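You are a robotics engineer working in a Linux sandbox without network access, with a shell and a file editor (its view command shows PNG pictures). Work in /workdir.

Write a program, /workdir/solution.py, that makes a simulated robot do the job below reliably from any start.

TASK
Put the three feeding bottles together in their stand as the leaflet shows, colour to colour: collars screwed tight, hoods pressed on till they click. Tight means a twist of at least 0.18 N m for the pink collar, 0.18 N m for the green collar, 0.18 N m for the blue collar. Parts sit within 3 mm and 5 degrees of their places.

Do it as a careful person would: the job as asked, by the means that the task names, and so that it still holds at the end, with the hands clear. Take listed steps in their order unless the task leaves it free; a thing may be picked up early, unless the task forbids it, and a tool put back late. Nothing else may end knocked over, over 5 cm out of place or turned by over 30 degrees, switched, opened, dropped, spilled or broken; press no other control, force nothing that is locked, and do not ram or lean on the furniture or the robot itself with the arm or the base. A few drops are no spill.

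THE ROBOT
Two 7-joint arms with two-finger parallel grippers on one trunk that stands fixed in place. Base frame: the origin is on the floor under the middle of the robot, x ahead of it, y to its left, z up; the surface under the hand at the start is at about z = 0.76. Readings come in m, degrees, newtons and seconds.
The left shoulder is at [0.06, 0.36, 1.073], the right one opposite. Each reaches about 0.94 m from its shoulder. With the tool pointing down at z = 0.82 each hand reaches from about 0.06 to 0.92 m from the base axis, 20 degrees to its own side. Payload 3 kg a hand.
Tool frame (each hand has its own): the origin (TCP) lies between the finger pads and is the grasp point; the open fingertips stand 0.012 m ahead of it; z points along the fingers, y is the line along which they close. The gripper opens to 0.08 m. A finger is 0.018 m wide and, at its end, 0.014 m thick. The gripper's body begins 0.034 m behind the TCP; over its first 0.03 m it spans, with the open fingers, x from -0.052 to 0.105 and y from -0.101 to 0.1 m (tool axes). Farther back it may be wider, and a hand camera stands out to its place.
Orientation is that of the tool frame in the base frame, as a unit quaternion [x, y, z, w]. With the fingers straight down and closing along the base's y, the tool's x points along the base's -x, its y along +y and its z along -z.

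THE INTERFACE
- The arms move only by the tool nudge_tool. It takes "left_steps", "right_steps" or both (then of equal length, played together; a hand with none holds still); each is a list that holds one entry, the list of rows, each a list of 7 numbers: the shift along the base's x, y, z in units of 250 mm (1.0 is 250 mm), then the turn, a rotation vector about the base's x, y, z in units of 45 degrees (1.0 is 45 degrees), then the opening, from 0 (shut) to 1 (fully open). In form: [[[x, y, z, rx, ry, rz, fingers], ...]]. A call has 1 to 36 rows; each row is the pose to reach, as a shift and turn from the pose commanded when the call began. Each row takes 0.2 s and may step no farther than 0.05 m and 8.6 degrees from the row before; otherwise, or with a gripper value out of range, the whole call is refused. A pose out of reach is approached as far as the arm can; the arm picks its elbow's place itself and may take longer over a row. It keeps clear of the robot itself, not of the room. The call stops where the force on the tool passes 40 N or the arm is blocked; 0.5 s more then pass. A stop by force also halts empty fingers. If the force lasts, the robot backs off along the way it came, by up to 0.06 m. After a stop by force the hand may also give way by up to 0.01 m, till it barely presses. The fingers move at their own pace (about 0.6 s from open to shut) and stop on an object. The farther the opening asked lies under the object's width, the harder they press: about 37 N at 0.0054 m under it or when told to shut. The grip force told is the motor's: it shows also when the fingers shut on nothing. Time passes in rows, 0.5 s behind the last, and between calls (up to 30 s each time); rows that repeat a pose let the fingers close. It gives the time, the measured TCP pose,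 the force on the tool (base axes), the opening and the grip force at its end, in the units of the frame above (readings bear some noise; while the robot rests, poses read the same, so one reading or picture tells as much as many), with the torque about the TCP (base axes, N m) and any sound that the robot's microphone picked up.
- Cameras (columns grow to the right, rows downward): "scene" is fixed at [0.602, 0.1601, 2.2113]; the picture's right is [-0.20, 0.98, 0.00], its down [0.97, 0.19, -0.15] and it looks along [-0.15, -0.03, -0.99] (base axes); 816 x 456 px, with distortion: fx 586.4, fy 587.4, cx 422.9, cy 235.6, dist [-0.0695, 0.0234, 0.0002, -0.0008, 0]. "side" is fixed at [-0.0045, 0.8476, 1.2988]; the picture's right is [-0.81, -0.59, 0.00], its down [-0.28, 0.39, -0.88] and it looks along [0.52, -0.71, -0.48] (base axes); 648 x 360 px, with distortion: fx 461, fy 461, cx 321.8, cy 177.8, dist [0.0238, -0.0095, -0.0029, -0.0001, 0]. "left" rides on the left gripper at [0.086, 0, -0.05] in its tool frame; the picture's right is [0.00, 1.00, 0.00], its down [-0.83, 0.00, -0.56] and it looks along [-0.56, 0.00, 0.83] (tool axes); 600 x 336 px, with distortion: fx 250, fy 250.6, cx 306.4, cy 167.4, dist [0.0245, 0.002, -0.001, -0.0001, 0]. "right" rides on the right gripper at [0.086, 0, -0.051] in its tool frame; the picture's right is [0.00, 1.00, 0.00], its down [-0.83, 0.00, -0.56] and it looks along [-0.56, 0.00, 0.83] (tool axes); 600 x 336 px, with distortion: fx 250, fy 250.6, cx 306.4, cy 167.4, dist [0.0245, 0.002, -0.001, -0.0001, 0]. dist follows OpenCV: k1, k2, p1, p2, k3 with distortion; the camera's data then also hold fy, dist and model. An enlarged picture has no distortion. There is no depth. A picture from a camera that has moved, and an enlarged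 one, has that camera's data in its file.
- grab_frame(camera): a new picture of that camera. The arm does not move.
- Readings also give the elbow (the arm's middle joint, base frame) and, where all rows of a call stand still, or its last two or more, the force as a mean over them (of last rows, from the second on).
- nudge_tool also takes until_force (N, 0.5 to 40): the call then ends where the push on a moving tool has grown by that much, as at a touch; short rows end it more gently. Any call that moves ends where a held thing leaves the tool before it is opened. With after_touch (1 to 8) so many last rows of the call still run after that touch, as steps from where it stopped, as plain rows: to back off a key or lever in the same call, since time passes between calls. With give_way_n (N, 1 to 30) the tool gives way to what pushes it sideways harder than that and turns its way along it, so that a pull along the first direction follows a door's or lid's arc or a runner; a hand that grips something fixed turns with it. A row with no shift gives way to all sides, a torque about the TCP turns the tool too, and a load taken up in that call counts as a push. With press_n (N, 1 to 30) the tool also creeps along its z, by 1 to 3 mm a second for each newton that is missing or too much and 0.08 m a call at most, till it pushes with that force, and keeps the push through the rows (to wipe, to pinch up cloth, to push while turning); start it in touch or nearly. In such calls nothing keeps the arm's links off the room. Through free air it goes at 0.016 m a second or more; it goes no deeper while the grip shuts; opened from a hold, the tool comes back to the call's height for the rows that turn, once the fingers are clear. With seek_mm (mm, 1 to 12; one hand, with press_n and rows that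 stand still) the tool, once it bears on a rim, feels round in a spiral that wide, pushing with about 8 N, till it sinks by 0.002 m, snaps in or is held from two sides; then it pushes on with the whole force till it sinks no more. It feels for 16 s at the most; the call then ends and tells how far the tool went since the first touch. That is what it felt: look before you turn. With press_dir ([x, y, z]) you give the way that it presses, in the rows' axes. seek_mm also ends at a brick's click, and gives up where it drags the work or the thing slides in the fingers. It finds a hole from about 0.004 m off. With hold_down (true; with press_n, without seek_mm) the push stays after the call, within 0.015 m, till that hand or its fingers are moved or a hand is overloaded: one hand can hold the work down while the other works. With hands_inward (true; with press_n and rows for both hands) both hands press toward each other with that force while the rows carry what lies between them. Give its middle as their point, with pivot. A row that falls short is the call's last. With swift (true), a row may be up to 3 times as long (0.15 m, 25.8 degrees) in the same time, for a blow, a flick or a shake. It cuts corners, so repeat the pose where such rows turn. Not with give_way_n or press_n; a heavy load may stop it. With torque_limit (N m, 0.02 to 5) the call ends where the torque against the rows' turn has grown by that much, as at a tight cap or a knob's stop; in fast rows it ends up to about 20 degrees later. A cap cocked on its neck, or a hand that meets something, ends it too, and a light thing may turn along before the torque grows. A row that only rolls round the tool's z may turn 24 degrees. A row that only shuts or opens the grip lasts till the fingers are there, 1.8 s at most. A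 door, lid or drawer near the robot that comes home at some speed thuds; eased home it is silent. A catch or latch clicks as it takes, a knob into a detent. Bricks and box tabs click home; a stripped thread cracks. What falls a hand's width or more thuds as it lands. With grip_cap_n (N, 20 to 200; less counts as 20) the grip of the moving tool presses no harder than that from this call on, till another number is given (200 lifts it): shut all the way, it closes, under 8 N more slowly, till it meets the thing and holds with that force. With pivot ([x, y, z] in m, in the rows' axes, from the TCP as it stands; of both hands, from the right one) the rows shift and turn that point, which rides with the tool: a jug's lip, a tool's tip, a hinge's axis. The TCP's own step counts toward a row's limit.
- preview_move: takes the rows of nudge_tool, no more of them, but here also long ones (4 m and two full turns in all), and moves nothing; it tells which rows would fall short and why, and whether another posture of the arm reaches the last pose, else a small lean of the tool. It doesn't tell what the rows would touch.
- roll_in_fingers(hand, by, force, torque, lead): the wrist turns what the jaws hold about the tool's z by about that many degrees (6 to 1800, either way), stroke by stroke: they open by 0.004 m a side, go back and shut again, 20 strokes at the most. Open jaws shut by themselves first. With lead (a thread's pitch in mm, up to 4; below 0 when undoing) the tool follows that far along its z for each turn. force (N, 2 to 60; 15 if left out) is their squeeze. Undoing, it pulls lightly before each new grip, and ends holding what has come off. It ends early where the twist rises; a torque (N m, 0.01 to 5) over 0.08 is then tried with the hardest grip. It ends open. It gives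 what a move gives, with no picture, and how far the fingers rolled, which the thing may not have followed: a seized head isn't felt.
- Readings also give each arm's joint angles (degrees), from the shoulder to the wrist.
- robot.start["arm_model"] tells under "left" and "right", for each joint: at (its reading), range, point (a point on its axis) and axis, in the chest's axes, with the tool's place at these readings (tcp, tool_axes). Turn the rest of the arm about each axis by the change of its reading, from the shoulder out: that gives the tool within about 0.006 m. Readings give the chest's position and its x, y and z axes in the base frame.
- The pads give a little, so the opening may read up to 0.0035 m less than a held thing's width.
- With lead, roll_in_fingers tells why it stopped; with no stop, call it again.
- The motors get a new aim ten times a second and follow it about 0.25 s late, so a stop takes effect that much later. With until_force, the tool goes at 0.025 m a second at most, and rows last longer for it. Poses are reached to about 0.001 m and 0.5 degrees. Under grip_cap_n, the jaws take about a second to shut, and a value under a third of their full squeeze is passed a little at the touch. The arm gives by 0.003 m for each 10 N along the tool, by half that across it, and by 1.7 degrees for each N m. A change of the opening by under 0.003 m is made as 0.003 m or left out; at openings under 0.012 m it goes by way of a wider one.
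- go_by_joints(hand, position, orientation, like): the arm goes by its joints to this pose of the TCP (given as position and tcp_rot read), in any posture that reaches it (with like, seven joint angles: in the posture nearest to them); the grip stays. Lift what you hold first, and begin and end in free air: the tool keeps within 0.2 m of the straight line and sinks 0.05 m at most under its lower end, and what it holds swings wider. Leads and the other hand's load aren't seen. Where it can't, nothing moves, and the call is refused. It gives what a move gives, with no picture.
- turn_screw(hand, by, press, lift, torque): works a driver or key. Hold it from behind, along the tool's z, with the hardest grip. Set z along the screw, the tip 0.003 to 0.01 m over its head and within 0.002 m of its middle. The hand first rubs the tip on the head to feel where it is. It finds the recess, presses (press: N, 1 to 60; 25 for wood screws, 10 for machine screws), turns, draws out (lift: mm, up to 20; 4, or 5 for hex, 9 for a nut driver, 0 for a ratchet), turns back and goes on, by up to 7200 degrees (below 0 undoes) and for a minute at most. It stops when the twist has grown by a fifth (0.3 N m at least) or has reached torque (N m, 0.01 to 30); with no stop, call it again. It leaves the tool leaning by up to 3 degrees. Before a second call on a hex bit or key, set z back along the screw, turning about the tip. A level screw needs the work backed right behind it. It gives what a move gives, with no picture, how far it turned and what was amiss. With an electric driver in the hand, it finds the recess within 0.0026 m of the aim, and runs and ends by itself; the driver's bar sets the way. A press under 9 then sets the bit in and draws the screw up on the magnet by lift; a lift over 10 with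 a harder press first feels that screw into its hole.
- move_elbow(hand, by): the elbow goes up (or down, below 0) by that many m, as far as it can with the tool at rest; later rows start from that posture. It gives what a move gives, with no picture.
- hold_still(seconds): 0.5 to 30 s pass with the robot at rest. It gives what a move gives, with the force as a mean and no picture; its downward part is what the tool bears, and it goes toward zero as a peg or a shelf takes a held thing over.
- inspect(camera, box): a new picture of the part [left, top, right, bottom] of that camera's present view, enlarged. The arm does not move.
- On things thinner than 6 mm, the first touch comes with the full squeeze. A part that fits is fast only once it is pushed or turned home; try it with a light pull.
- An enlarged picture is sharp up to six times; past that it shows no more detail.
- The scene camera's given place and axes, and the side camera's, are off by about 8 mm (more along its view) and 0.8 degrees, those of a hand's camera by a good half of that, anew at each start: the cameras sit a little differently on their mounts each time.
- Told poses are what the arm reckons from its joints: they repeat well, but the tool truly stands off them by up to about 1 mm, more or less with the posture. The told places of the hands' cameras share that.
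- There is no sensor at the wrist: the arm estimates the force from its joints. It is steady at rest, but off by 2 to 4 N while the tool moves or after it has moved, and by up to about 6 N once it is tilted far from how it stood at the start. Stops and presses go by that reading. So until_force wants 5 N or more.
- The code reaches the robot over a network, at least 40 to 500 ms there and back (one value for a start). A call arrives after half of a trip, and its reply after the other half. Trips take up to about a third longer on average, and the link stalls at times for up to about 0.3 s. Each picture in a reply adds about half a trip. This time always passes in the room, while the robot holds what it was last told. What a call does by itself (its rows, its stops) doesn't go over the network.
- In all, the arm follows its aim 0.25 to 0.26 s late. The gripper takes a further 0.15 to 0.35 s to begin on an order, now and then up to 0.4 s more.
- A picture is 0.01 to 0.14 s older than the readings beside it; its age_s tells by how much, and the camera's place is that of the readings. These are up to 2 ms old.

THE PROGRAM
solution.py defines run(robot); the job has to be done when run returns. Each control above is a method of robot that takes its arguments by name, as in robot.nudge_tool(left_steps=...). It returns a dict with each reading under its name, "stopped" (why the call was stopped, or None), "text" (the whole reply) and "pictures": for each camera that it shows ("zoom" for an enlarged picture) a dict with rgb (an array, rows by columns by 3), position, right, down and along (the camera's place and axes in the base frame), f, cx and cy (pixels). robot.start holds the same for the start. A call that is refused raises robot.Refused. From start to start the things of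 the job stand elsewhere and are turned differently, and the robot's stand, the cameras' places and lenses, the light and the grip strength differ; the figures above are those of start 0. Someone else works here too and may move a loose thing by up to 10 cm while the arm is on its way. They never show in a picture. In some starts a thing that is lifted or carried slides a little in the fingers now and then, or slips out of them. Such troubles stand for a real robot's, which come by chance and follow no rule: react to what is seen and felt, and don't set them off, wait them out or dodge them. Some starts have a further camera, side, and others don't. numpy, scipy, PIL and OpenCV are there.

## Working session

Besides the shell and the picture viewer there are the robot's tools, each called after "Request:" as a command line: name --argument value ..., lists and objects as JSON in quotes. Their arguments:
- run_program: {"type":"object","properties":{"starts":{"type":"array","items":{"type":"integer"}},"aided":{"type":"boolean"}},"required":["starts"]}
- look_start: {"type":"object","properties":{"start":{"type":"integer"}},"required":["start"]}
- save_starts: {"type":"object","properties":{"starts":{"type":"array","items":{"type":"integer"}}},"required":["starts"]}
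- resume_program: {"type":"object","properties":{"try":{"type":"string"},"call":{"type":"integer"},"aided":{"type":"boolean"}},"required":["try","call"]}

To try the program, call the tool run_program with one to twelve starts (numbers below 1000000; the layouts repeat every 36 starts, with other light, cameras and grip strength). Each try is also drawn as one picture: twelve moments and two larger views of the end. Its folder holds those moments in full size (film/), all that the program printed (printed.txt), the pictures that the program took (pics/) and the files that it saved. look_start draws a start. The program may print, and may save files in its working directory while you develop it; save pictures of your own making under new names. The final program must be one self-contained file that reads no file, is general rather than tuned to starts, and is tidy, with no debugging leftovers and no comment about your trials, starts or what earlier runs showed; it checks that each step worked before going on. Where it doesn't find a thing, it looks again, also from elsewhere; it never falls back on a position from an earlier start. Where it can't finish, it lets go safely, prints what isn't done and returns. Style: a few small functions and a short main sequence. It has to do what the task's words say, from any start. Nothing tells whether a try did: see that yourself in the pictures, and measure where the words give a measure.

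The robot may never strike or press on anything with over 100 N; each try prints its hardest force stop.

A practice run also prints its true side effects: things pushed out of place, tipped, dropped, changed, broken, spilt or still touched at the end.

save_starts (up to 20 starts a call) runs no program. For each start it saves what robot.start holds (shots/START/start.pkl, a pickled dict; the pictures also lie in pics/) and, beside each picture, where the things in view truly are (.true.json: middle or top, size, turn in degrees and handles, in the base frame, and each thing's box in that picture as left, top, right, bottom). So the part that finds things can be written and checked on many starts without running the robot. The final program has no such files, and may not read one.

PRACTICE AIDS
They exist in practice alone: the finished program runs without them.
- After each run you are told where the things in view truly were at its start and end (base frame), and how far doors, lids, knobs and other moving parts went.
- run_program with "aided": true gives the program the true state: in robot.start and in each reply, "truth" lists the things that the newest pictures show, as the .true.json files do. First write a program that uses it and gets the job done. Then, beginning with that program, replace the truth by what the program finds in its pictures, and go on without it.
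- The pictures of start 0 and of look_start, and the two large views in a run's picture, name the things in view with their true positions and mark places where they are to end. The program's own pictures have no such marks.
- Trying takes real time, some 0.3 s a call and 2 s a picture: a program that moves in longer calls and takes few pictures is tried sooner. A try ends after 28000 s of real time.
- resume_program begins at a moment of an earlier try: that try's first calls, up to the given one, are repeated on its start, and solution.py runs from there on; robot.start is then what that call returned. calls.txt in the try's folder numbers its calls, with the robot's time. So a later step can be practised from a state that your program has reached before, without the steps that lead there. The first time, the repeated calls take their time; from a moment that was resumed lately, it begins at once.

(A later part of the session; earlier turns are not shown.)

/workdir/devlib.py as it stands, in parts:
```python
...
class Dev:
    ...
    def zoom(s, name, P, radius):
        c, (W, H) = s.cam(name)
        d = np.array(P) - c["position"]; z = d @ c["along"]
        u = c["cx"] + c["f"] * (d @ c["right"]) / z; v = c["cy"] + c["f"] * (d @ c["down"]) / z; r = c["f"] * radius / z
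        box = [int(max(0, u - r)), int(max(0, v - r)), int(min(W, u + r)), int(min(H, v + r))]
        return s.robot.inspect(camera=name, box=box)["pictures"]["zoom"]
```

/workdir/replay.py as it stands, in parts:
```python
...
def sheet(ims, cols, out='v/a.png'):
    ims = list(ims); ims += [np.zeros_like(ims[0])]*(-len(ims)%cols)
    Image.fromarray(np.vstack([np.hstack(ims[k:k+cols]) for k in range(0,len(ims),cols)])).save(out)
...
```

Request:
run_program --starts '[144,145,146,147,148,149,150,151,152,153,154,155]'

```text
start 144: the program ran to its end; ended at 1130 s after 674 calls; force stops 0; side effects: none; picture: runs/045_start144/film.png
truly, at the start (base frame, m): bottle stand middle [0.559, 0.127, 0.776], turned -82.0 degrees; pink feeding bottle middle [0.473, 0.332, 0.817], turned 20.0 degrees; vent tube middle [0.515, 0.51, 0.775], turned -39.0 degrees; teat middle [0.42, -0.057, 0.782], turned 159.0 degrees; green feeding bottle middle [0.429, 0.214, 0.817], turned -25.0 degrees; vent tube middle [0.34, 0.366, 0.768], turned -126.0 degrees; teat middle [0.386, -0.186, 0.782], turned 40.0 degrees; blue feeding bottle middle [0.418, 0.554, 0.817], turned 87.0 degrees; vent tube middle [0.581, 0.341, 0.771], turned 146.0 degrees; teat middle [0.517, -0.048, 0.782], turned 172.0 degrees; pink collar middle [0.703, -0.19, 0.769], turned 179.0 degrees; pink hood middle [0.401, -0.301, 0.785], turned 138.0 degrees; green collar middle [0.494, -0.148, 0.769], turned -9.0 degrees; green hood middle [0.656, -0.273, 0.785], turned 33.0 degrees; blue collar middle [0.407, 0.092, 0.769], turned -75.0 degrees; blue hood middle [0.578, -0.136, 0.785], turned -48.0 degrees
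truly, at the end (base frame, m): bottle stand middle [0.56, 0.127, 0.776], turned -82.0 degrees; pink feeding bottle middle [0.547, 0.212, 0.827], turned -10.0 degrees; vent tube middle [0.547, 0.212, 0.836], turned 123.0 degrees; teat middle [0.571, 0.043, 0.904], turned 151.0 degrees; green feeding bottle middle [0.559, 0.128, 0.827], turned -43.0 degrees; vent tube middle [0.571, 0.043, 0.836], turned 104.0 degrees; teat middle [0.547, 0.213, 0.904], turned 116.0 degrees; blue feeding bottle middle [0.571, 0.043, 0.827], turned 21.0 degrees; vent tube middle [0.559, 0.128, 0.836], turned 133.0 degrees; teat middle [0.559, 0.128, 0.904], turned 168.0 degrees; pink collar middle [0.547, 0.212, 0.883], turned -66.0 degrees; pink hood middle [0.547, 0.212, 0.91], turned -100.0 degrees; green collar middle [0.559, 0.128, 0.883], turned 60.0 degrees; green hood middle [0.559, 0.128, 0.91], turned 80.0 degrees; blue collar middle [0.571, 0.043, 0.883], turned -9.0 degrees; blue hood middle [0.571, 0.043, 0.91], turned -15.0 degrees
The blue collar is tight at 0.53 N m.
The green collar is tight at 0.54 N m.
The pink collar is tight at 0.60 N m.

start 145: the program ran to its end; ended at 1308 s after 663 calls; force stops 0; side effects: none; picture: runs/045_start145/film.png
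truly, at the start (base frame, m): bottle stand middle [0.564, 0.182, 0.776], turned -103.0 degrees; pink feeding bottle middle [0.448, 0.146, 0.817], turned 1.0 degrees; vent tube middle [0.396, 0.527, 0.771], turned 127.0 degrees; teat middle [0.458, -0.12, 0.782], turned -98.0 degrees; green feeding bottle middle [0.688, 0.489, 0.817], turned 128.0 degrees; vent tube middle [0.513, 0.572, 0.775], turned 31.0 degrees; teat middle [0.361, 0.172, 0.782], turned 155.0 degrees; blue feeding bottle middle [0.591, 0.378, 0.817], turned -34.0 degrees; vent tube middle [0.405, 0.255, 0.771], turned 70.0 degrees; teat middle [0.39, 0.052, 0.782], turned 167.0 degrees; pink collar middle [0.546, -0.12, 0.769], turned -36.0 degrees; pink hood middle [0.387, -0.208, 0.785], turned -92.0 degrees; green collar middle [0.493, -0.023, 0.769], turned -45.0 degrees; green hood middle [0.687, -0.126, 0.785], turned -28.0 degrees; blue collar middle [0.568, -0.336, 0.769], turned 109.0 degrees; blue hood middle [0.523, -0.221, 0.785], turned 105.0 degrees
truly, at the end (base frame, m): bottle stand middle [0.564, 0.182, 0.776], turned -103.0 degrees; pink feeding bottle middle [0.584, 0.265, 0.827], turned 11.0 degrees; vent tube middle [0.564, 0.181, 0.836], turned -93.0 degrees; teat middle [0.563, 0.181, 0.904], turned -92.0 degrees; green feeding bottle middle [0.563, 0.181, 0.827], turned 92.0 degrees; vent tube middle [0.583, 0.264, 0.836], turned -11.0 degrees; teat middle [0.583, 0.264, 0.904], turned 135.0 degrees; blue feeding bottle middle [0.545, 0.098, 0.827], turned -69.0 degrees; vent tube middle [0.545, 0.098, 0.836], turned -137.0 degrees; teat middle [0.545, 0.098, 0.904], turned 178.0 degrees; pink collar middle [0.584, 0.265, 0.883], turned 54.0 degrees; pink hood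 middle [0.584, 0.265, 0.91], turned 90.0 degrees; green collar middle [0.563, 0.181, 0.883], turned 35.0 degrees; green hood middle [0.563, 0.181, 0.91], turned -12.0 degrees; blue collar middle [0.545, 0.098, 0.883], turned -115.0 degrees; blue hood middle [0.545, 0.098, 0.91], turned 128.0 degrees
The blue collar is tight at 0.74 N m.
The green collar is tight at 0.43 N m.
The pink collar is tight at 0.40 N m.

start 146: the program ran to its end; ended at 1215 s after 686 calls; force stops 1, the hardest at 40 N; side effects: none; picture: runs/045_start146/film.png
truly, at the start (base frame, m): bottle stand middle [0.566, 0.144, 0.776], turned -86.0 degrees; pink feeding bottle middle [0.524, 0.37, 0.817], turned -110.0 degrees; vent tube middle [0.541, 0.593, 0.771], turned 100.0 degrees; teat middle [0.496, -0.135, 0.782], turned 123.0 degrees; green feeding bottle middle [0.441, 0.233, 0.817], turned 35.0 degrees; vent tube middle [0.663, 0.166, 0.771], turned 1.0 degrees; teat middle [0.455, -0.225, 0.782], turned 37.0 degrees; blue feeding bottle middle [0.444, 0.573, 0.817], turned 82.0 degrees; vent tube middle [0.714, 0.473, 0.771], turned 154.0 degrees; teat middle [0.628, -0.192, 0.782], turned -7.0 degrees; pink collar middle [0.72, -0.17, 0.769], turned -78.0 degrees; pink hood middle [0.483, -0.041, 0.785], turned -155.0 degrees; green collar middle [0.447, 0.131, 0.769], turned -55.0 degrees; green hood middle [0.496, -0.33, 0.785], turned -135.0 degrees; blue collar middle [0.611, -0.315, 0.769], turned 88.0 degrees; blue hood middle [0.641, -0.077, 0.785], turned -63.0 degrees
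truly, at the end (base frame, m): bottle stand middle [0.566, 0.144, 0.776], turned -86.0 degrees; pink feeding bottle middle [0.561, 0.228, 0.827], turned -130.0 degrees; vent tube middle [0.561, 0.228, 0.836], turned 89.0 degrees; teat middle [0.572, 0.058, 0.904], turned 131.0 degrees; green feeding bottle middle [0.566, 0.143, 0.827], turned 16.0 degrees; vent tube middle [0.566, 0.143, 0.836], turned -79.0 degrees; teat middle [0.56, 0.228, 0.904], turned 88.0 degrees; blue feeding bottle middle [0.573, 0.058, 0.827], turned 13.0 degrees; vent tube middle [0.572, 0.058, 0.836], turned -112.0 degrees; teat middle [0.565, 0.143, 0.904], turned 15.0 degrees; pink collar middle [0.561, 0.228, 0.883], turned 33.0 degrees; pink hood middle [0.561, 0.228, 0.91], turned -145.0 degrees; green collar middle [0.566, 0.143, 0.883], turned 29.0 degrees; green hood middle [0.566, 0.143, 0.91], turned -89.0 degrees; blue collar middle [0.573, 0.058, 0.883], turned -152.0 degrees; blue hood middle [0.573, 0.058, 0.91], turned -30.0 degrees
Trouble: the green bottle slipped out of the fingers.
The blue collar is tight at 0.81 N m.
The green collar is tight at 0.66 N m.
The pink collar is tight at 0.45 N m.
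Trouble: the blue hood is not seen where it was.

start 147: the program ran to its end; ended at 1200 s after 671 calls; force stops 0; side effects: none; picture: runs/045_start147/film.png
truly, at the start (base frame, m): bottle stand middle [0.464, 0.157, 0.776], turned -99.0 degrees; pink feeding bottle middle [0.658, 0.135, 0.817], turned -97.0 degrees; vent tube middle [0.691, 0.586, 0.779], turned -77.0 degrees; teat middle [0.696, -0.178, 0.782], turned 172.0 degrees; green feeding bottle middle [0.637, 0.422, 0.817], turned 155.0 degrees; vent tube middle [0.496, 0.491, 0.775], turned 147.0 degrees; teat middle [0.435, -0.158, 0.782], turned -91.0 degrees; blue feeding bottle middle [0.502, 0.36, 0.817], turned -95.0 degrees; vent tube middle [0.675, 0.305, 0.771], turned -11.0 degrees; teat middle [0.591, 0.125, 0.782], turned 177.0 degrees; pink collar middle [0.662, -0.068, 0.769], turned -142.0 degrees; pink hood middle [0.576, -0.325, 0.785], turned -172.0 degrees; green collar middle [0.65, 0.023, 0.769], turned -155.0 degrees; green hood middle [0.448, -0.085, 0.785], turned 11.0 degrees; blue collar middle [0.691, -0.269, 0.769], turned -84.0 degrees; blue hood middle [0.472, -0.259, 0.785], turned -34.0 degrees
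truly, at the end (base frame, m): bottle stand middle [0.464, 0.157, 0.776], turned -99.0 degrees; pink feeding bottle middle [0.479, 0.241, 0.827], turned -104.0 degrees; vent tube middle [0.479, 0.24, 0.836], turned -128.0 degrees; teat middle [0.465, 0.155, 0.904], turned 179.0 degrees; green feeding bottle middle [0.465, 0.156, 0.827], turned 117.0 degrees; vent tube middle [0.465, 0.155, 0.836], turned -103.0 degrees; teat middle [0.479, 0.24, 0.904], turned -73.0 degrees; blue feeding bottle middle [0.451, 0.072, 0.827], turned -156.0 degrees; vent tube middle [0.451, 0.072, 0.836], turned -142.0 degrees; teat middle [0.451, 0.072, 0.904], turned 158.0 degrees; pink collar middle [0.479, 0.241, 0.883], turned -22.0 degrees; pink hood middle [0.479, 0.241, 0.91], turned -134.0 degrees; green collar middle [0.465, 0.156, 0.883], turned -70.0 degrees; green hood middle [0.465, 0.156, 0.91], turned 27.0 degrees; blue collar middle [0.451, 0.072, 0.883], turned 54.0 degrees; blue hood middle [0.451, 0.072, 0.91], turned -4.0 degrees
The blue collar is tight at 0.64 N m.
The green collar is tight at 0.41 N m.
The pink collar is tight at 0.50 N m.

start 148: the program ran to its end; ended at 1190 s after 667 calls; force stops 0; side effects: none; picture: runs/045_start148/film.png
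truly, at the start (base frame, m): bottle stand middle [0.475, 0.125, 0.776], turned 83.0 degrees; pink feeding bottle middle [0.538, 0.397, 0.817], turned -168.0 degrees; vent tube middle [0.751, 0.41, 0.771], turned -100.0 degrees; teat middle [0.543, -0.341, 0.782], turned -168.0 degrees; green feeding bottle middle [0.416, 0.32, 0.817], turned -20.0 degrees; vent tube middle [0.614, 0.2, 0.771], turned -96.0 degrees; teat middle [0.595, -0.135, 0.782], turned -160.0 degrees; blue feeding bottle middle [0.441, 0.403, 0.817], turned 176.0 degrees; vent tube middle [0.615, 0.352, 0.771], turned -3.0 degrees; teat middle [0.373, 0.012, 0.782], turned -136.0 degrees; pink collar middle [0.379, -0.087, 0.769], turned 92.0 degrees; pink hood middle [0.744, -0.297, 0.785], turned 157.0 degrees; green collar middle [0.738, -0.143, 0.769], turned -89.0 degrees; green hood middle [0.452, -0.07, 0.785], turned 2.0 degrees; blue collar middle [0.49, -0.161, 0.769], turned -176.0 degrees; blue hood middle [0.609, 0.04, 0.785], turned -42.0 degrees
truly, at the end (base frame, m): bottle stand middle [0.476, 0.125, 0.776], turned 83.0 degrees; pink feeding bottle middle [0.466, 0.04, 0.827], turned 138.0 degrees; vent tube middle [0.466, 0.04, 0.836], turned -160.0 degrees; teat middle [0.475, 0.126, 0.904], turned -135.0 degrees; green feeding bottle middle [0.475, 0.125, 0.827], turned -60.0 degrees; vent tube middle [0.487, 0.211, 0.836], turned -41.0 degrees; teat middle [0.466, 0.04, 0.904], turned -145.0 degrees; blue feeding bottle middle [0.487, 0.21, 0.827], turned 132.0 degrees; vent tube middle [0.475, 0.126, 0.836], turned -107.0 degrees; teat middle [0.487, 0.211, 0.904], turned -115.0 degrees; pink collar middle [0.466, 0.04, 0.883], turned -160.0 degrees; pink hood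 middle [0.466, 0.04, 0.91], turned -175.0 degrees; green collar middle [0.475, 0.125, 0.883], turned -10.0 degrees; green hood middle [0.475, 0.125, 0.91], turned 17.0 degrees; blue collar middle [0.487, 0.21, 0.883], turned -69.0 degrees; blue hood middle [0.487, 0.21, 0.91], turned -73.0 degrees
The blue collar is tight at 0.73 N m.
The green collar is tight at 0.59 N m.
The pink collar is tight at 0.53 N m.
Trouble: the pink hood slipped out of the fingers.

start 149: the program ran to its end; ended at 1165 s after 659 calls; force stops 0; side effects: none; picture: runs/045_start149/film.png
truly, at the start (base frame, m): bottle stand middle [0.485, 0.15, 0.776], turned -90.0 degrees; pink feeding bottle middle [0.538, 0.401, 0.817], turned 104.0 degrees; vent tube middle [0.334, 0.472, 0.771], turned -163.0 degrees; teat middle [0.366, 0.115, 0.782], turned 102.0 degrees; green feeding bottle middle [0.435, 0.348, 0.817], turned 130.0 degrees; vent tube middle [0.345, 0.342, 0.771], turned -10.0 degrees; teat middle [0.352, 0.012, 0.782], turned -89.0 degrees; blue feeding bottle middle [0.325, 0.196, 0.817], turned -56.0 degrees; vent tube middle [0.626, 0.501, 0.771], turned 73.0 degrees; teat middle [0.574, 0.134, 0.782], turned -127.0 degrees; pink collar middle [0.537, -0.166, 0.769], turned -151.0 degrees; pink hood middle [0.601, -0.34, 0.785], turned 23.0 degrees; green collar middle [0.496, -0.287, 0.769], turned -102.0 degrees; green hood middle [0.562, -0.077, 0.785], turned 86.0 degrees; blue collar middle [0.416, -0.14, 0.769], turned 177.0 degrees; blue hood middle [0.692, -0.15, 0.785], turned 98.0 degrees
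truly, at the end (base frame, m): bottle stand middle [0.485, 0.149, 0.776], turned -90.0 degrees; pink feeding bottle middle [0.486, 0.235, 0.827], turned 53.0 degrees; vent tube middle [0.486, 0.235, 0.836], turned -53.0 degrees; green feeding bottle middle [0.486, 0.148, 0.827], turned 94.0 degrees; vent tube middle [0.487, 0.063, 0.836], turned -83.0 degrees; teat middle [0.486, 0.063, 0.904], turned -80.0 degrees; blue feeding bottle middle [0.486, 0.064, 0.827], turned -89.0 degrees; vent tube middle [0.486, 0.148, 0.836], turned -81.0 degrees; teat middle [0.486, 0.148, 0.904], turned -151.0 degrees; pink collar middle [0.486, 0.235, 0.883], turned -40.0 degrees; pink hood middle [0.486, 0.235, 0.91], turned 67.0 degrees; green collar middle [0.486, 0.148, 0.883], turned 36.0 degrees; green hood middle [0.486, 0.148, 0.91], turned 70.0 degrees; blue collar middle [0.486, 0.064, 0.883], turned -69.0 degrees; blue hood middle [0.486, 0.064, 0.91], turned 129.0 degrees; drying rack middle [0.455, 0.49, 0.78], turned -90.0 degrees
The blue collar is tight at 0.53 N m.
The green collar is tight at 0.52 N m.
The pink collar is tight at 0.54 N m.

start 150: the program ran to its end; ended at 1375 s after 695 calls; force stops 0; side effects: none; picture: runs/045_start150/film.png
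truly, at the start (base frame, m): bottle stand middle [0.573, 0.19, 0.776], turned -111.0 degrees; pink feeding bottle middle [0.436, 0.159, 0.817], turned -16.0 degrees; vent tube middle [0.634, 0.561, 0.775], turned -24.0 degrees; teat middle [0.63, 0.003, 0.782], turned 180.0 degrees; green feeding bottle middle [0.825, 0.438, 0.817], turned -178.0 degrees; vent tube middle [0.422, 0.428, 0.771], turned 180.0 degrees; teat middle [0.432, -0.14, 0.782], turned 102.0 degrees; blue feeding bottle middle [0.424, 0.325, 0.817], turned 95.0 degrees; vent tube middle [0.534, 0.476, 0.776], turned -176.0 degrees; teat middle [0.467, -0.037, 0.782], turned 47.0 degrees; pink collar middle [0.724, -0.227, 0.769], turned -162.0 degrees; pink hood middle [0.543, -0.048, 0.785], turned 178.0 degrees; green collar middle [0.633, -0.238, 0.769], turned -118.0 degrees; green hood middle [0.454, -0.337, 0.785], turned -47.0 degrees; blue collar middle [0.758, -0.118, 0.769], turned -83.0 degrees; blue hood middle [0.588, -0.132, 0.785], turned 11.0 degrees
truly, at the end (base frame, m): bottle stand middle [0.574, 0.191, 0.776], turned -111.0 degrees; pink feeding bottle middle [0.605, 0.27, 0.827], turned 19.0 degrees; vent tube middle [0.574, 0.189, 0.836], turned -86.0 degrees; teat middle [0.543, 0.11, 0.904], turned -163.0 degrees; green feeding bottle middle [0.574, 0.19, 0.827], turned 87.0 degrees; vent tube middle [0.606, 0.27, 0.836], turned -51.0 degrees; teat middle [0.606, 0.27, 0.904], turned -56.0 degrees; blue feeding bottle middle [0.543, 0.11, 0.827], turned 91.0 degrees; vent tube middle [0.543, 0.11, 0.836], turned -50.0 degrees; teat middle [0.574, 0.189, 0.904], turned 42.0 degrees; pink collar middle [0.605, 0.27, 0.883], turned 98.0 degrees; pink hood middle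 [0.605, 0.27, 0.91], turned -179.0 degrees; green collar middle [0.574, 0.19, 0.883], turned 31.0 degrees; green hood middle [0.574, 0.19, 0.91], turned -98.0 degrees; blue collar middle [0.543, 0.11, 0.883], turned 20.0 degrees; blue hood middle [0.543, 0.11, 0.91], turned 25.0 degrees
The blue collar is tight at 0.47 N m.
The green collar is tight at 0.45 N m.
The pink collar is tight at 0.53 N m.
Trouble: the green hood slipped out of the fingers.
Trouble: the pink hood does not sit right over the pink ring.

start 151: the program ran to its end; ended at 1077 s after 619 calls; force stops 1, the hardest at 40 N; side effects: none; picture: runs/045_start151/film.png
truly, at the start (base frame, m): bottle stand middle [0.523, 0.199, 0.776], turned -90.0 degrees; pink feeding bottle middle [0.354, 0.127, 0.817], turned 170.0 degrees; vent tube middle [0.485, 0.378, 0.771], turned -83.0 degrees; teat middle [0.379, -0.206, 0.782], turned 116.0 degrees; green feeding bottle middle [0.423, 0.628, 0.817], turned -23.0 degrees; vent tube middle [0.55, 0.617, 0.771], turned -103.0 degrees; teat middle [0.43, 0.082, 0.782], turned -88.0 degrees; blue feeding bottle middle [0.382, 0.219, 0.817], turned 123.0 degrees; vent tube middle [0.699, 0.473, 0.771], turned -157.0 degrees; teat middle [0.465, -0.22, 0.782], turned -112.0 degrees; pink collar middle [0.497, -0.116, 0.769], turned -93.0 degrees; pink hood middle [0.635, -0.334, 0.785], turned 47.0 degrees; green collar middle [0.359, -0.129, 0.769], turned 114.0 degrees; green hood middle [0.597, -0.206, 0.785], turned 173.0 degrees; blue collar middle [0.332, -0.013, 0.769], turned -89.0 degrees; blue hood middle [0.395, -0.322, 0.785], turned -67.0 degrees
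truly, at the end (base frame, m): bottle stand middle [0.524, 0.2, 0.776], turned -90.0 degrees; pink feeding bottle middle [0.524, 0.284, 0.827], turned 78.0 degrees; vent tube middle [0.524, 0.285, 0.836], turned -101.0 degrees; teat middle [0.524, 0.284, 0.904], turned -168.0 degrees; green feeding bottle middle [0.525, 0.199, 0.827], turned -88.0 degrees; vent tube middle [0.524, 0.113, 0.836], turned -46.0 degrees; teat middle [0.525, 0.199, 0.904], turned -77.0 degrees; blue feeding bottle middle [0.524, 0.114, 0.827], turned 108.0 degrees; vent tube middle [0.525, 0.199, 0.836], turned -71.0 degrees; teat middle [0.524, 0.113, 0.904], turned -84.0 degrees; pink collar middle [0.524, 0.284, 0.883], turned -84.0 degrees; pink hood middle [0.524, 0.284, 0.91], turned 91.0 degrees; green collar middle [0.525, 0.199, 0.883], turned -68.0 degrees; green hood middle [0.525, 0.199, 0.91], turned -158.0 degrees; blue collar middle [0.524, 0.114, 0.883], turned 2.0 degrees; blue hood middle [0.524, 0.114, 0.91], turned -23.0 degrees
The blue collar is tight at 0.78 N m.
The green collar is tight at 0.36 N m.
The pink collar is tight at 0.47 N m.

start 152: the program ran to its end; ended at 1163 s after 684 calls; force stops 0; side effects: none; picture: runs/045_start152/film.png
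truly, at the start (base frame, m): bottle stand middle [0.656, 0.104, 0.776], turned -94.0 degrees; pink feeding bottle middle [0.623, 0.311, 0.817], turned 178.0 degrees; vent tube middle [0.507, 0.168, 0.771], turned 108.0 degrees; teat middle [0.533, 0.059, 0.782], turned 37.0 degrees; green feeding bottle middle [0.702, 0.333, 0.817], turned -80.0 degrees; vent tube middle [0.834, 0.486, 0.771], turned -50.0 degrees; teat middle [0.499, -0.399, 0.782], turned 147.0 degrees; blue feeding bottle middle [0.494, 0.265, 0.817], turned 52.0 degrees; vent tube middle [0.587, 0.539, 0.771], turned 54.0 degrees; teat middle [0.785, -0.118, 0.782], turned -82.0 degrees; pink collar middle [0.518, -0.043, 0.769], turned -78.0 degrees; pink hood middle [0.604, -0.12, 0.785], turned 169.0 degrees; green collar middle [0.51, -0.216, 0.769], turned 54.0 degrees; green hood middle [0.619, -0.34, 0.785], turned 12.0 degrees; blue collar middle [0.717, -0.252, 0.769], turned -149.0 degrees; blue hood middle [0.687, -0.102, 0.785], turned -11.0 degrees
truly, at the end (base frame, m): bottle stand middle [0.656, 0.104, 0.776], turned -94.0 degrees; pink feeding bottle middle [0.663, 0.188, 0.827], turned 152.0 degrees; vent tube middle [0.649, 0.018, 0.836], turned -157.0 degrees; teat middle [0.656, 0.104, 0.904], turned 37.0 degrees; green feeding bottle middle [0.656, 0.104, 0.827], turned -113.0 degrees; vent tube middle [0.663, 0.188, 0.836], turned 126.0 degrees; teat middle [0.663, 0.189, 0.904], turned 3.0 degrees; blue feeding bottle middle [0.649, 0.018, 0.827], turned 30.0 degrees; vent tube middle [0.657, 0.104, 0.836], turned 133.0 degrees; teat middle [0.649, 0.017, 0.904], turned -76.0 degrees; pink collar middle [0.663, 0.188, 0.883], turned 18.0 degrees; pink hood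 middle [0.663, 0.188, 0.91], turned 77.0 degrees; green collar middle [0.656, 0.104, 0.883], turned 139.0 degrees; green hood middle [0.656, 0.104, 0.91], turned 85.0 degrees; blue collar middle [0.649, 0.018, 0.883], turned -40.0 degrees; blue hood middle [0.649, 0.018, 0.91], turned 0.0 degrees
The blue collar is tight at 0.50 N m.
The green collar is tight at 0.59 N m.
The pink collar is tight at 0.48 N m.

start 153: the program ran to its end; ended at 1135 s after 675 calls; force stops 0; side effects: none; picture: runs/045_start153/film.png
truly, at the start (base frame, m): bottle stand middle [0.512, 0.167, 0.776], turned 94.0 degrees; pink feeding bottle middle [0.356, 0.353, 0.817], turned -47.0 degrees; vent tube middle [0.371, 0.469, 0.775], turned -84.0 degrees; teat middle [0.541, -0.036, 0.782], turned -114.0 degrees; green feeding bottle middle [0.651, 0.48, 0.817], turned 26.0 degrees; vent tube middle [0.473, 0.384, 0.771], turned -29.0 degrees; teat middle [0.436, -0.241, 0.782], turned -146.0 degrees; blue feeding bottle middle [0.378, 0.26, 0.817], turned 15.0 degrees; vent tube middle [0.51, 0.424, 0.771], turned -128.0 degrees; teat middle [0.409, 0.102, 0.782], turned 59.0 degrees; pink collar middle [0.753, -0.171, 0.769], turned 100.0 degrees; pink hood middle [0.336, -0.129, 0.785], turned -158.0 degrees; green collar middle [0.376, -0.037, 0.769], turned 28.0 degrees; green hood middle [0.333, -0.254, 0.785], turned 51.0 degrees; blue collar middle [0.563, -0.163, 0.769], turned 7.0 degrees; blue hood middle [0.666, -0.292, 0.785], turned 29.0 degrees
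truly, at the end (base frame, m): bottle stand middle [0.513, 0.167, 0.776], turned 94.0 degrees; pink feeding bottle middle [0.517, 0.081, 0.827], turned -85.0 degrees; vent tube middle [0.517, 0.081, 0.836], turned -120.0 degrees; teat middle [0.512, 0.166, 0.904], turned -122.0 degrees; green feeding bottle middle [0.512, 0.166, 0.827], turned -9.0 degrees; vent tube middle [0.512, 0.166, 0.836], turned -110.0 degrees; teat middle [0.517, 0.08, 0.904], turned -145.0 degrees; blue feeding bottle middle [0.508, 0.252, 0.827], turned 11.0 degrees; vent tube middle [0.508, 0.253, 0.836], turned 102.0 degrees; teat middle [0.509, 0.253, 0.904], turned 87.0 degrees; pink collar middle [0.517, 0.081, 0.883], turned -122.0 degrees; pink hood middle [0.517, 0.081, 0.91], turned 133.0 degrees; green collar middle [0.512, 0.166, 0.883], turned 94.0 degrees; green hood middle [0.512, 0.166, 0.91], turned 71.0 degrees; blue collar middle [0.508, 0.252, 0.883], turned 127.0 degrees; blue hood middle [0.508, 0.252, 0.91], turned 71.0 degrees
Trouble: the tube does not stay put in the fingers.
The blue collar is tight at 0.75 N m.
The green collar is tight at 0.46 N m.
The pink collar is tight at 0.52 N m.

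start 154: the program ran to its end; ended at 1107 s after 614 calls; force stops 1, the hardest at 40 N; side effects: none; picture: runs/045_start154/film.png
truly, at the start (base frame, m): bottle stand middle [0.512, 0.05, 0.776], turned -172.0 degrees; pink feeding bottle middle [0.45, 0.159, 0.817], turned -166.0 degrees; vent tube middle [0.569, 0.504, 0.771], turned 116.0 degrees; teat middle [0.387, -0.069, 0.782], turned 134.0 degrees; green feeding bottle middle [0.556, 0.231, 0.817], turned -72.0 degrees; vent tube middle [0.721, 0.333, 0.771], turned 124.0 degrees; teat middle [0.574, -0.084, 0.782], turned -162.0 degrees; blue feeding bottle middle [0.419, 0.298, 0.817], turned -21.0 degrees; vent tube middle [0.38, 0.502, 0.771], turned 85.0 degrees; teat middle [0.442, -0.319, 0.782], turned 92.0 degrees; pink collar middle [0.49, -0.41, 0.769], turned -54.0 degrees; pink hood middle [0.464, -0.134, 0.785], turned 93.0 degrees; green collar middle [0.498, -0.222, 0.769], turned 30.0 degrees; green hood middle [0.385, -0.435, 0.785], turned -1.0 degrees; blue collar middle [0.591, -0.36, 0.769], turned -55.0 degrees; blue hood middle [0.598, -0.207, 0.785], turned -43.0 degrees
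truly, at the end (base frame, m): bottle stand middle [0.512, 0.05, 0.776], turned -172.0 degrees; pink feeding bottle middle [0.595, 0.06, 0.827], turned -167.0 degrees; vent tube middle [0.426, 0.038, 0.836], turned -141.0 degrees; teat middle [0.511, 0.051, 0.904], turned 117.0 degrees; green feeding bottle middle [0.511, 0.05, 0.827], turned -89.0 degrees; vent tube middle [0.595, 0.06, 0.836], turned -4.0 degrees; teat middle [0.426, 0.037, 0.904], turned -153.0 degrees; blue feeding bottle middle [0.427, 0.038, 0.827], turned -59.0 degrees; vent tube middle [0.511, 0.051, 0.836], turned -33.0 degrees; teat middle [0.595, 0.06, 0.904], turned 113.0 degrees; pink collar middle [0.595, 0.06, 0.883], turned 75.0 degrees; pink hood middle [0.595, 0.06, 0.91], turned 108.0 degrees; green collar middle [0.511, 0.05, 0.883], turned 148.0 degrees; green hood middle [0.511, 0.05, 0.91], turned 59.0 degrees; blue collar middle [0.427, 0.038, 0.883], turned 77.0 degrees; blue hood middle [0.427, 0.038, 0.91], turned -7.0 degrees
The blue collar is tight at 0.36 N m.
The green collar is tight at 0.45 N m.
The pink collar is tight at 0.48 N m.

start 155: the program ran to its end; ended at 1258 s after 738 calls; force stops 0; side effects: none; picture: runs/045_start155/film.png
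truly, at the start (base frame, m): bottle stand middle [0.438, 0.159, 0.776], turned 92.0 degrees; pink feeding bottle middle [0.445, 0.361, 0.817], turned 166.0 degrees; vent tube middle [0.603, 0.61, 0.771], turned -82.0 degrees; teat middle [0.327, 0.057, 0.782], turned 140.0 degrees; green feeding bottle middle [0.598, 0.442, 0.817], turned 68.0 degrees; vent tube middle [0.315, 0.334, 0.771], turned -166.0 degrees; teat middle [0.327, 0.216, 0.782], turned 154.0 degrees; blue feeding bottle middle [0.33, 0.131, 0.817], turned -170.0 degrees; vent tube middle [0.4, 0.611, 0.771], turned -178.0 degrees; teat middle [0.453, -0.082, 0.782], turned -1.0 degrees; pink collar middle [0.328, -0.037, 0.769], turned -23.0 degrees; pink hood middle [0.402, -0.167, 0.785], turned 86.0 degrees; green collar middle [0.29, -0.279, 0.769], turned -153.0 degrees; green hood middle [0.634, -0.169, 0.785], turned 19.0 degrees; blue collar middle [0.498, -0.289, 0.769], turned 8.0 degrees; blue hood middle [0.389, -0.253, 0.785], turned -53.0 degrees
truly, at the end (base frame, m): bottle stand middle [0.439, 0.159, 0.776], turned 92.0 degrees; pink feeding bottle middle [0.442, 0.073, 0.827], turned 145.0 degrees; vent tube middle [0.438, 0.158, 0.836], turned 139.0 degrees; green feeding bottle middle [0.438, 0.159, 0.827], turned 35.0 degrees; vent tube middle [0.441, 0.073, 0.836], turned -37.0 degrees; teat middle [0.437, 0.159, 0.904], turned 168.0 degrees; blue feeding bottle middle [0.434, 0.243, 0.827], turned -177.0 degrees; vent tube middle [0.434, 0.244, 0.836], turned -68.0 degrees; teat middle [0.442, 0.073, 0.904], turned 17.0 degrees; pink collar middle [0.442, 0.073, 0.883], turned 68.0 degrees; pink hood middle [0.442, 0.073, 0.91], turned 104.0 degrees; green collar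 middle [0.438, 0.159, 0.883], turned -47.0 degrees; green hood middle [0.438, 0.159, 0.91], turned 48.0 degrees; blue collar middle [0.434, 0.243, 0.883], turned 156.0 degrees; blue hood middle [0.434, 0.243, 0.91], turned -13.0 degrees; drying rack middle [0.405, 0.49, 0.78], turned -90.0 degrees
Trouble: the green bottle slipped out of the fingers.
Trouble: the pink bottle slipped out of the fingers.
Trouble: the tube has swung in the fingers.
Trouble: the green collar slipped out of the fingers.
The blue collar is tight at 0.73 N m.
The green collar is tight at 0.37 N m.
The pink collar is tight at 0.58 N m.
```

```bash
cd /workdir && cmp solution.py lib.py && ls runs/045_start149 && head -3 runs/045_start149/calls.txt | cut -c1-250 && for s in $(seq 144 155); do echo "$s snaps: $(grep -c snap runs/045_start$s/calls.txt) thuds: $(grep -c thud runs/045_start$s/calls.txt) cracks: $(grep -c crack runs/045_start$s/calls.txt) forcestops: $(grep -ci 'force' runs/045_start$s/calls.txt)"; done; ls runs/045_start149/pics | tail -4; ls runs/045_start149/film | tail -5
```

```text
calls.txt
film
film.png
pics
printed.txt
solution.py
1 1.9 s go_by_joints
2 4.5 s go_by_joints
3 7.3 s go_by_joints
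144 snaps: 0 thuds: 0 cracks: 0 forcestops: 0
145 snaps: 0 thuds: 0 cracks: 0 forcestops: 0
146 snaps: 0 thuds: 0 cracks: 0 forcestops: 0
147 snaps: 0 thuds: 0 cracks: 0 forcestops: 0
148 snaps: 0 thuds: 0 cracks: 0 forcestops: 0
149 snaps: 0 thuds: 0 cracks: 0 forcestops: 0
150 snaps: 0 thuds: 0 cracks: 0 forcestops: 0
151 snaps: 0 thuds: 0 cracks: 0 forcestops: 0
152 snaps: 0 thuds: 0 cracks: 0 forcestops: 0
153 snaps: 0 thuds: 0 cracks: 0 forcestops: 0
154 snaps: 0 thuds: 0 cracks: 0 forcestops: 0
155 snaps: 0 thuds: 0 cracks: 0 forcestops: 0
715_zoom.json
715_zoom.png
717_zoom.json
717_zoom.png
07_552s.png
08_721s.png
09_892s.png
10_1042s.png
11_1165s.png
```

View /workdir/runs/045_start149/film.png

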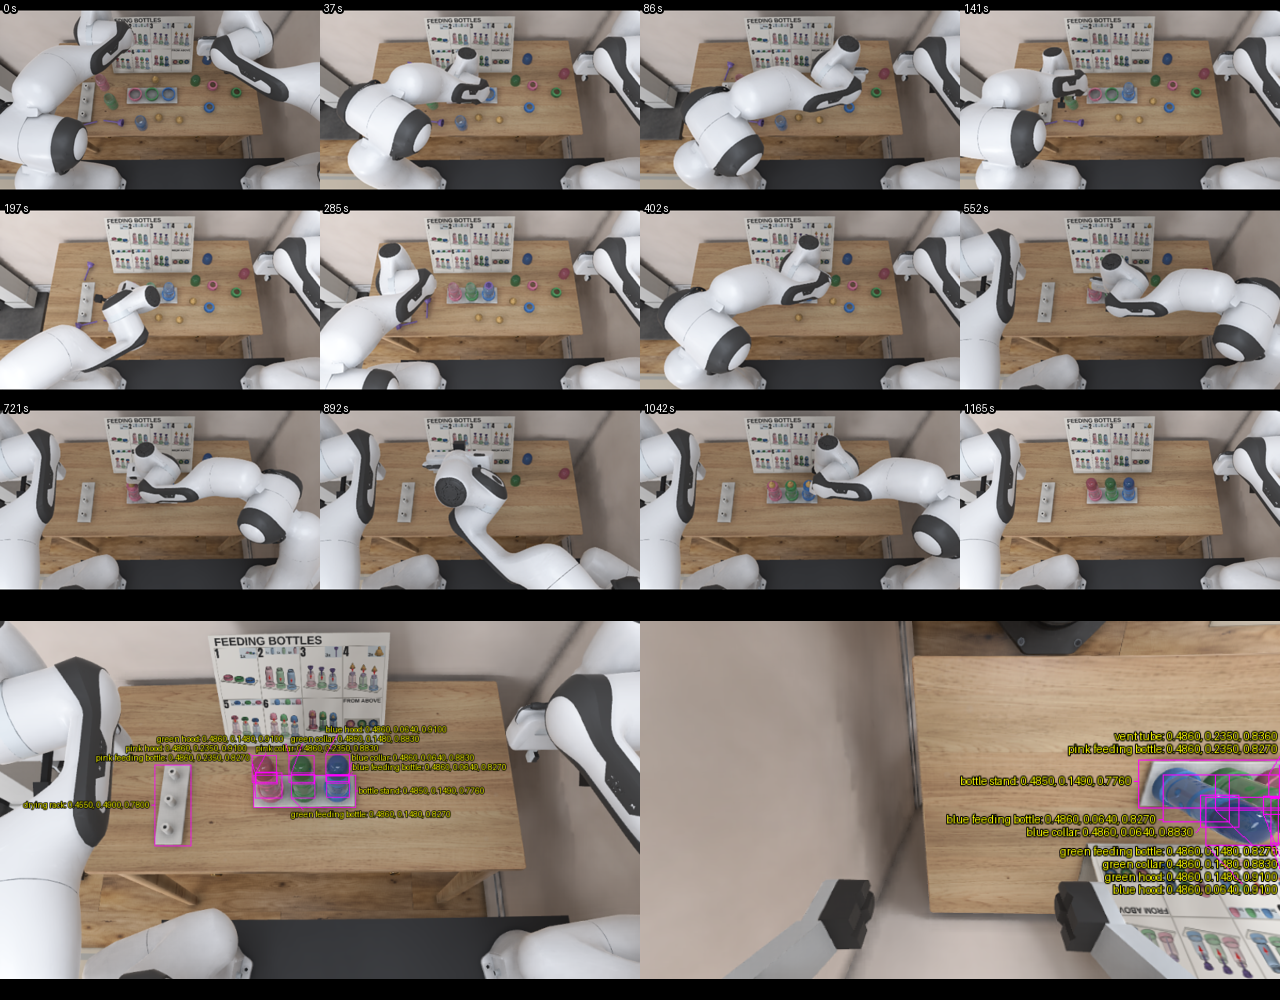

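View /workdir/runs/045_start155/film.png

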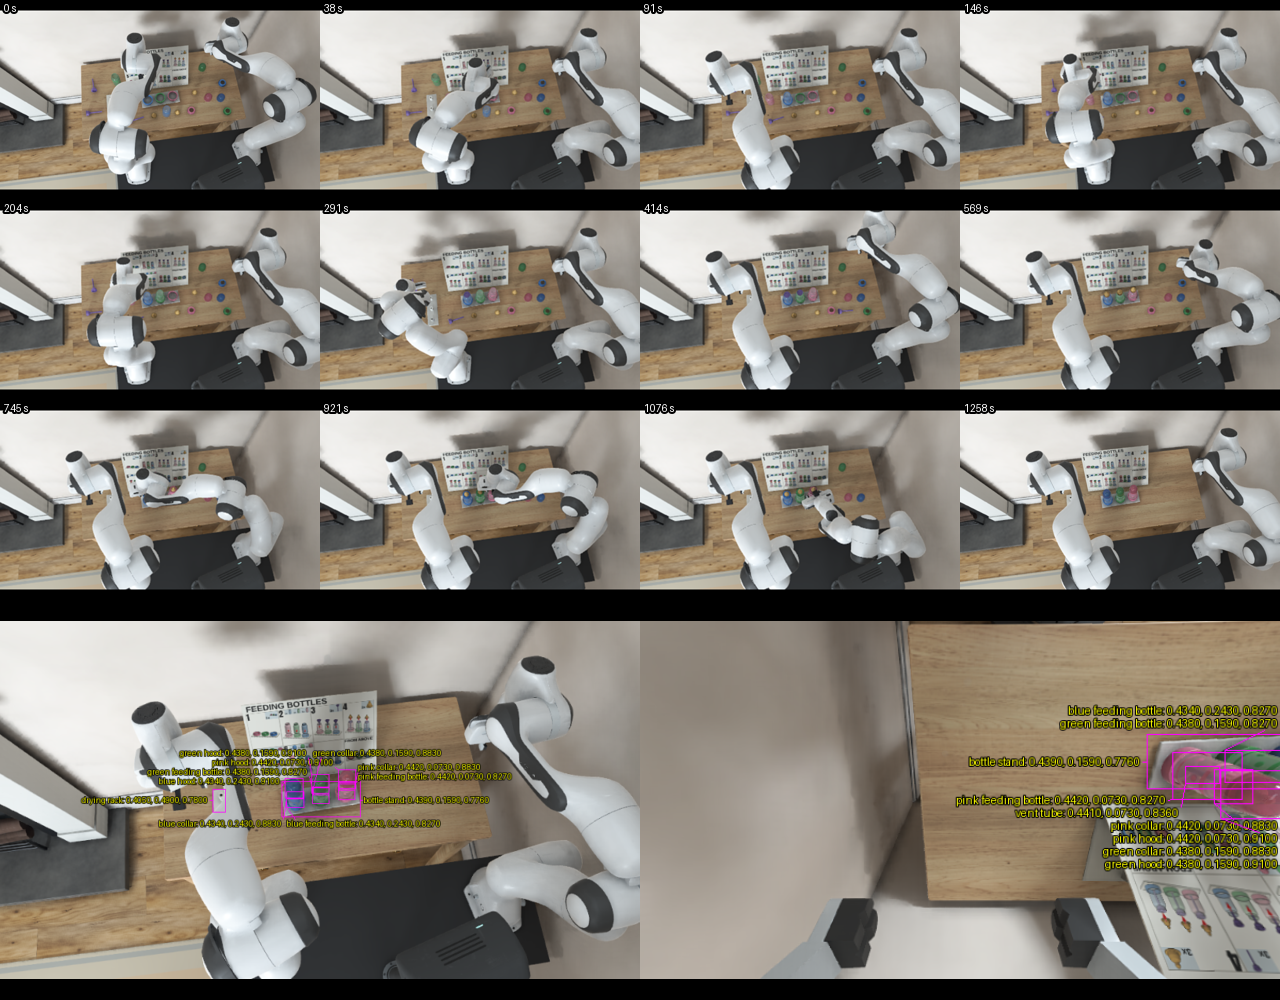

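```bash
cd /workdir && python3 - <<'E'
import glob, os
from PIL import Image, ImageDraw
W,H=400,240; sheet=Image.new('RGB',(W*5,H*6))
for r,s in enumerate((149,155)):
    fs=sorted(glob.glob(f'runs/045_start{s}/pics/*zoom.png'), key=lambda f:int(os.path.basename(f).split('_')[0]))[-20:-5]
    for k,f in enumerate(fs):
        im=Image.open(f).convert('RGB'); im.thumbnail((W,H)); ImageDraw.Draw(im).text((4,4),f'{s}:{os.path.basename(f)[:-9]}',fill=(255,255,0))
        sheet.paste(im,((k%5)*W,(3*r+k//5)*H))
sheet.save('v/a.png')
E
```

```text
(no output)
```

View /workdir/v/a.png

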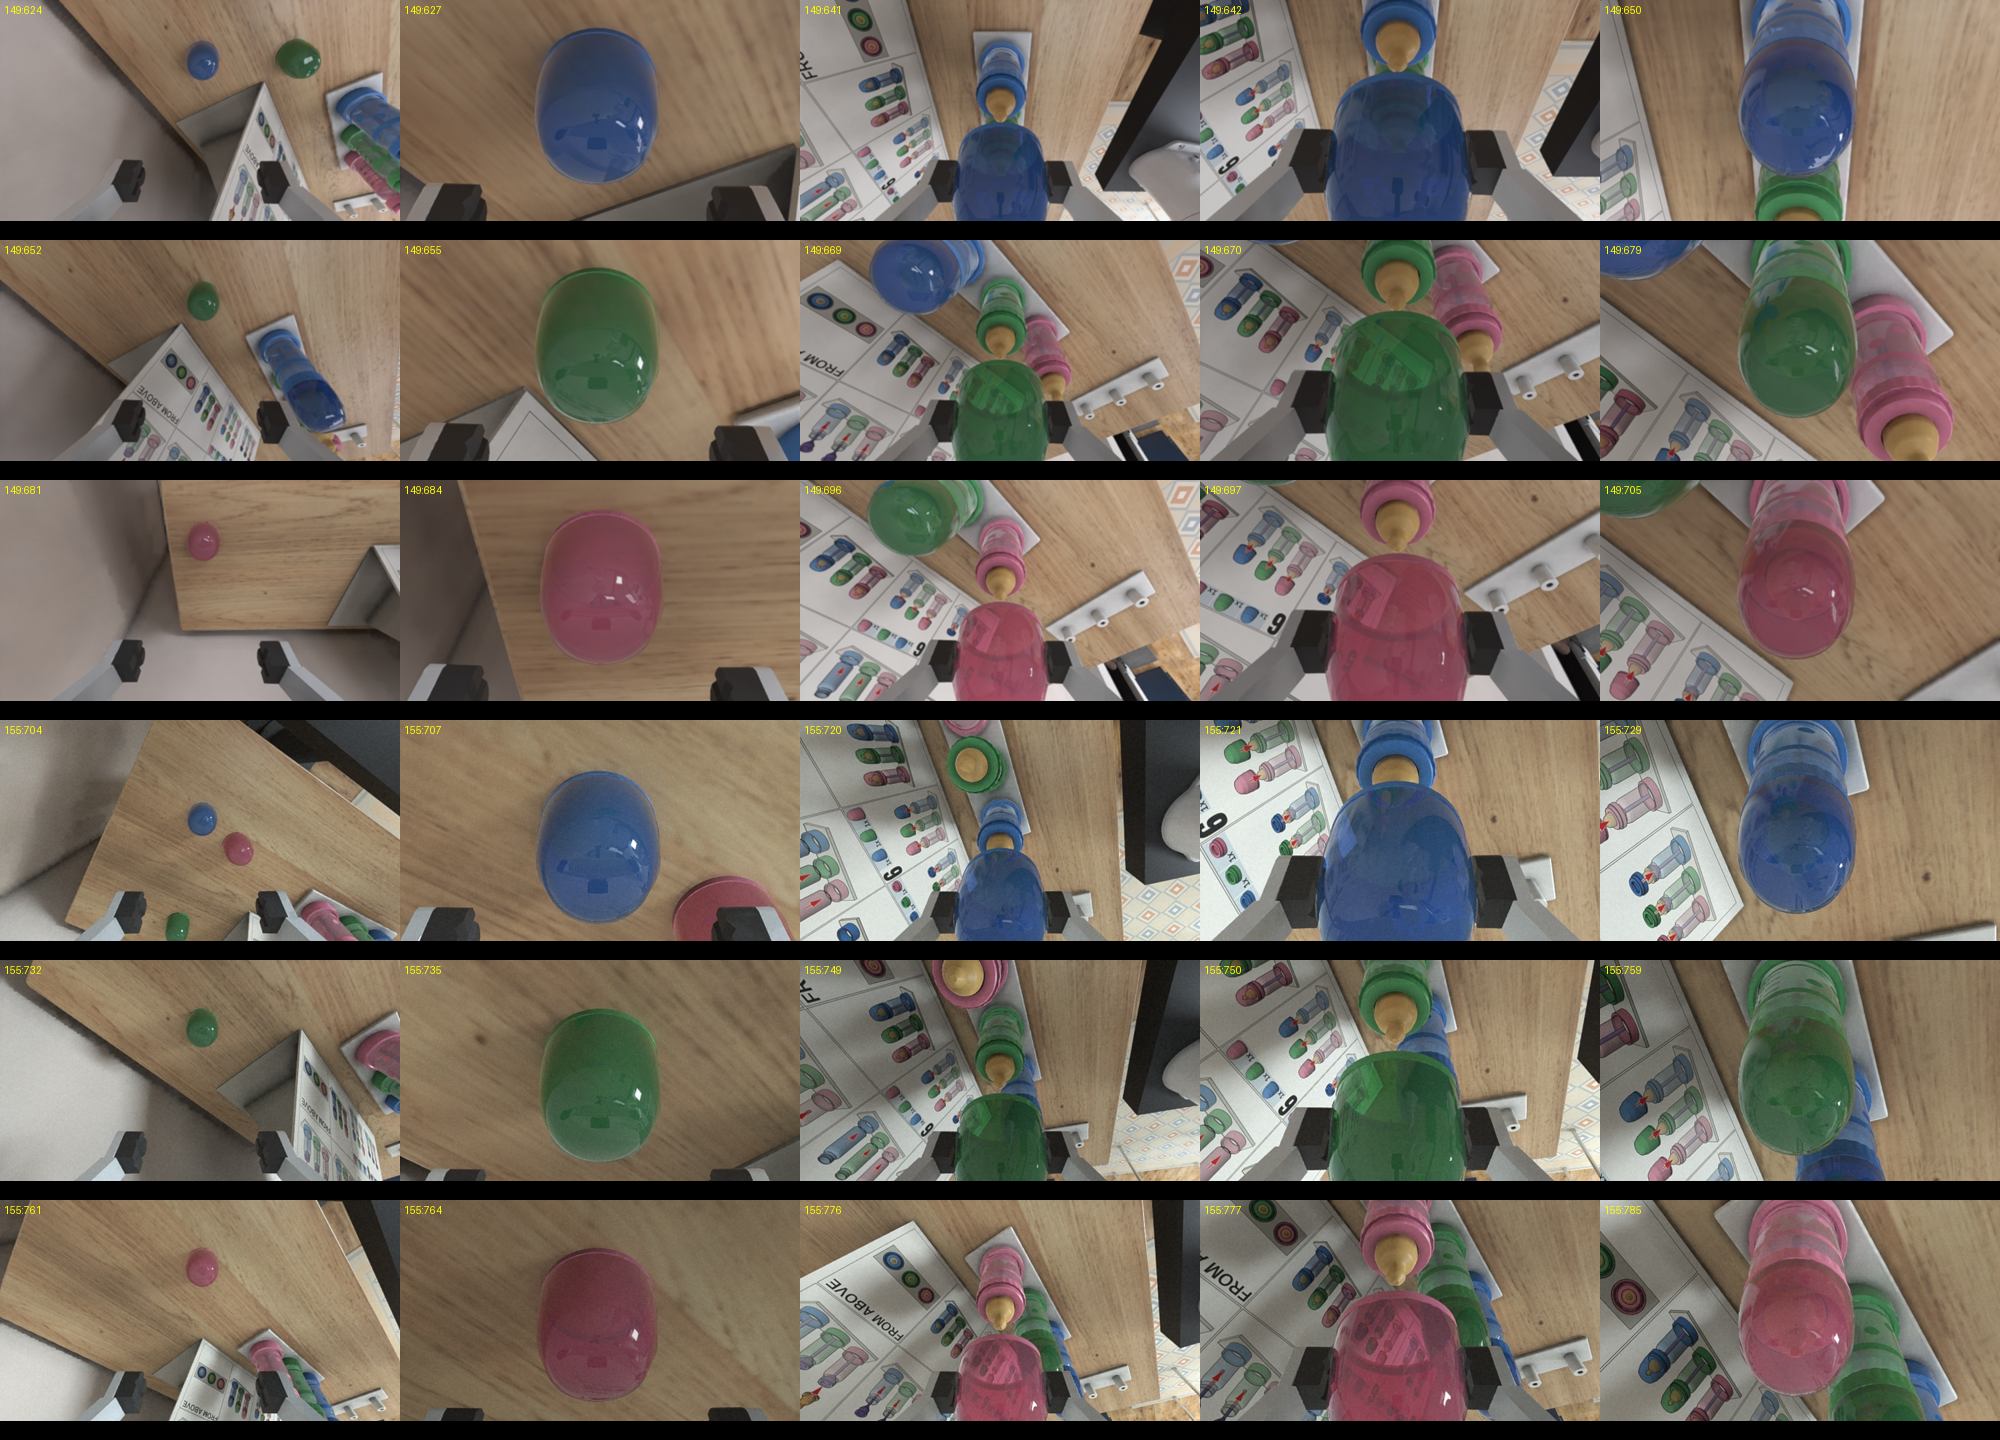

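```bash
cd /workdir && python3 - <<'E'
import numpy as np
# stand x, y, yaw; pink, green, blue bottle x, y at the end of run 045
D={144:(.56,.127,-82,.547,.212,.559,.128,.571,.043),145:(.564,.182,-103,.584,.265,.563,.181,.545,.098),146:(.566,.144,-86,.561,.228,.566,.143,.573,.058),
147:(.464,.157,-99,.479,.241,.465,.156,.451,.072),148:(.476,.125,83,.466,.04,.475,.125,.487,.21),149:(.485,.149,-90,.486,.235,.486,.148,.486,.064),
150:(.574,.191,-111,.605,.27,.574,.19,.543,.11),151:(.524,.2,-90,.524,.284,.525,.199,.524,.114),152:(.656,.104,-94,.663,.188,.656,.104,.649,.018),
153:(.513,.167,94,.517,.081,.512,.166,.508,.252),154:(.512,.05,-172,.595,.06,.511,.05,.427,.038),155:(.439,.159,92,.442,.073,.438,.159,.434,.243)}
print('mean spacing',np.mean([np.hypot(d[3]-d[7],d[4]-d[8])/2 for d in D.values()]).round(4))
for s,d in D.items():
    u=np.array([np.cos(np.radians(d[2])),np.sin(np.radians(d[2]))]); ring=np.array(d[:2])+np.outer((-1,0,1),.085*u)
    print(s,(1000*np.linalg.norm(np.reshape(d[3:],(3,2))-ring,axis=1)).round(1))
E
cmp solution.py runs/045_start155/solution.py && echo "solution.py is the file that was run"
```

```text
mean spacing 0.0854
144 [1.4 1.4 0.8]
145 [0.9 1.4 1.2]
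146 [1.2 1.  1.6]
147 [1.7 1.4 1.1]
148 [0.7 1.  0.9]
149 [1.4 1.4 1. ]
150 [0.6 1.  1.7]
151 [1.  1.4 1. ]
152 [1.3 0.  1.6]
153 [2.3 1.4 1. ]
154 [2.2 1.  0.8]
155 [1.1 1.  2.2]
solution.py is the file that was run
```

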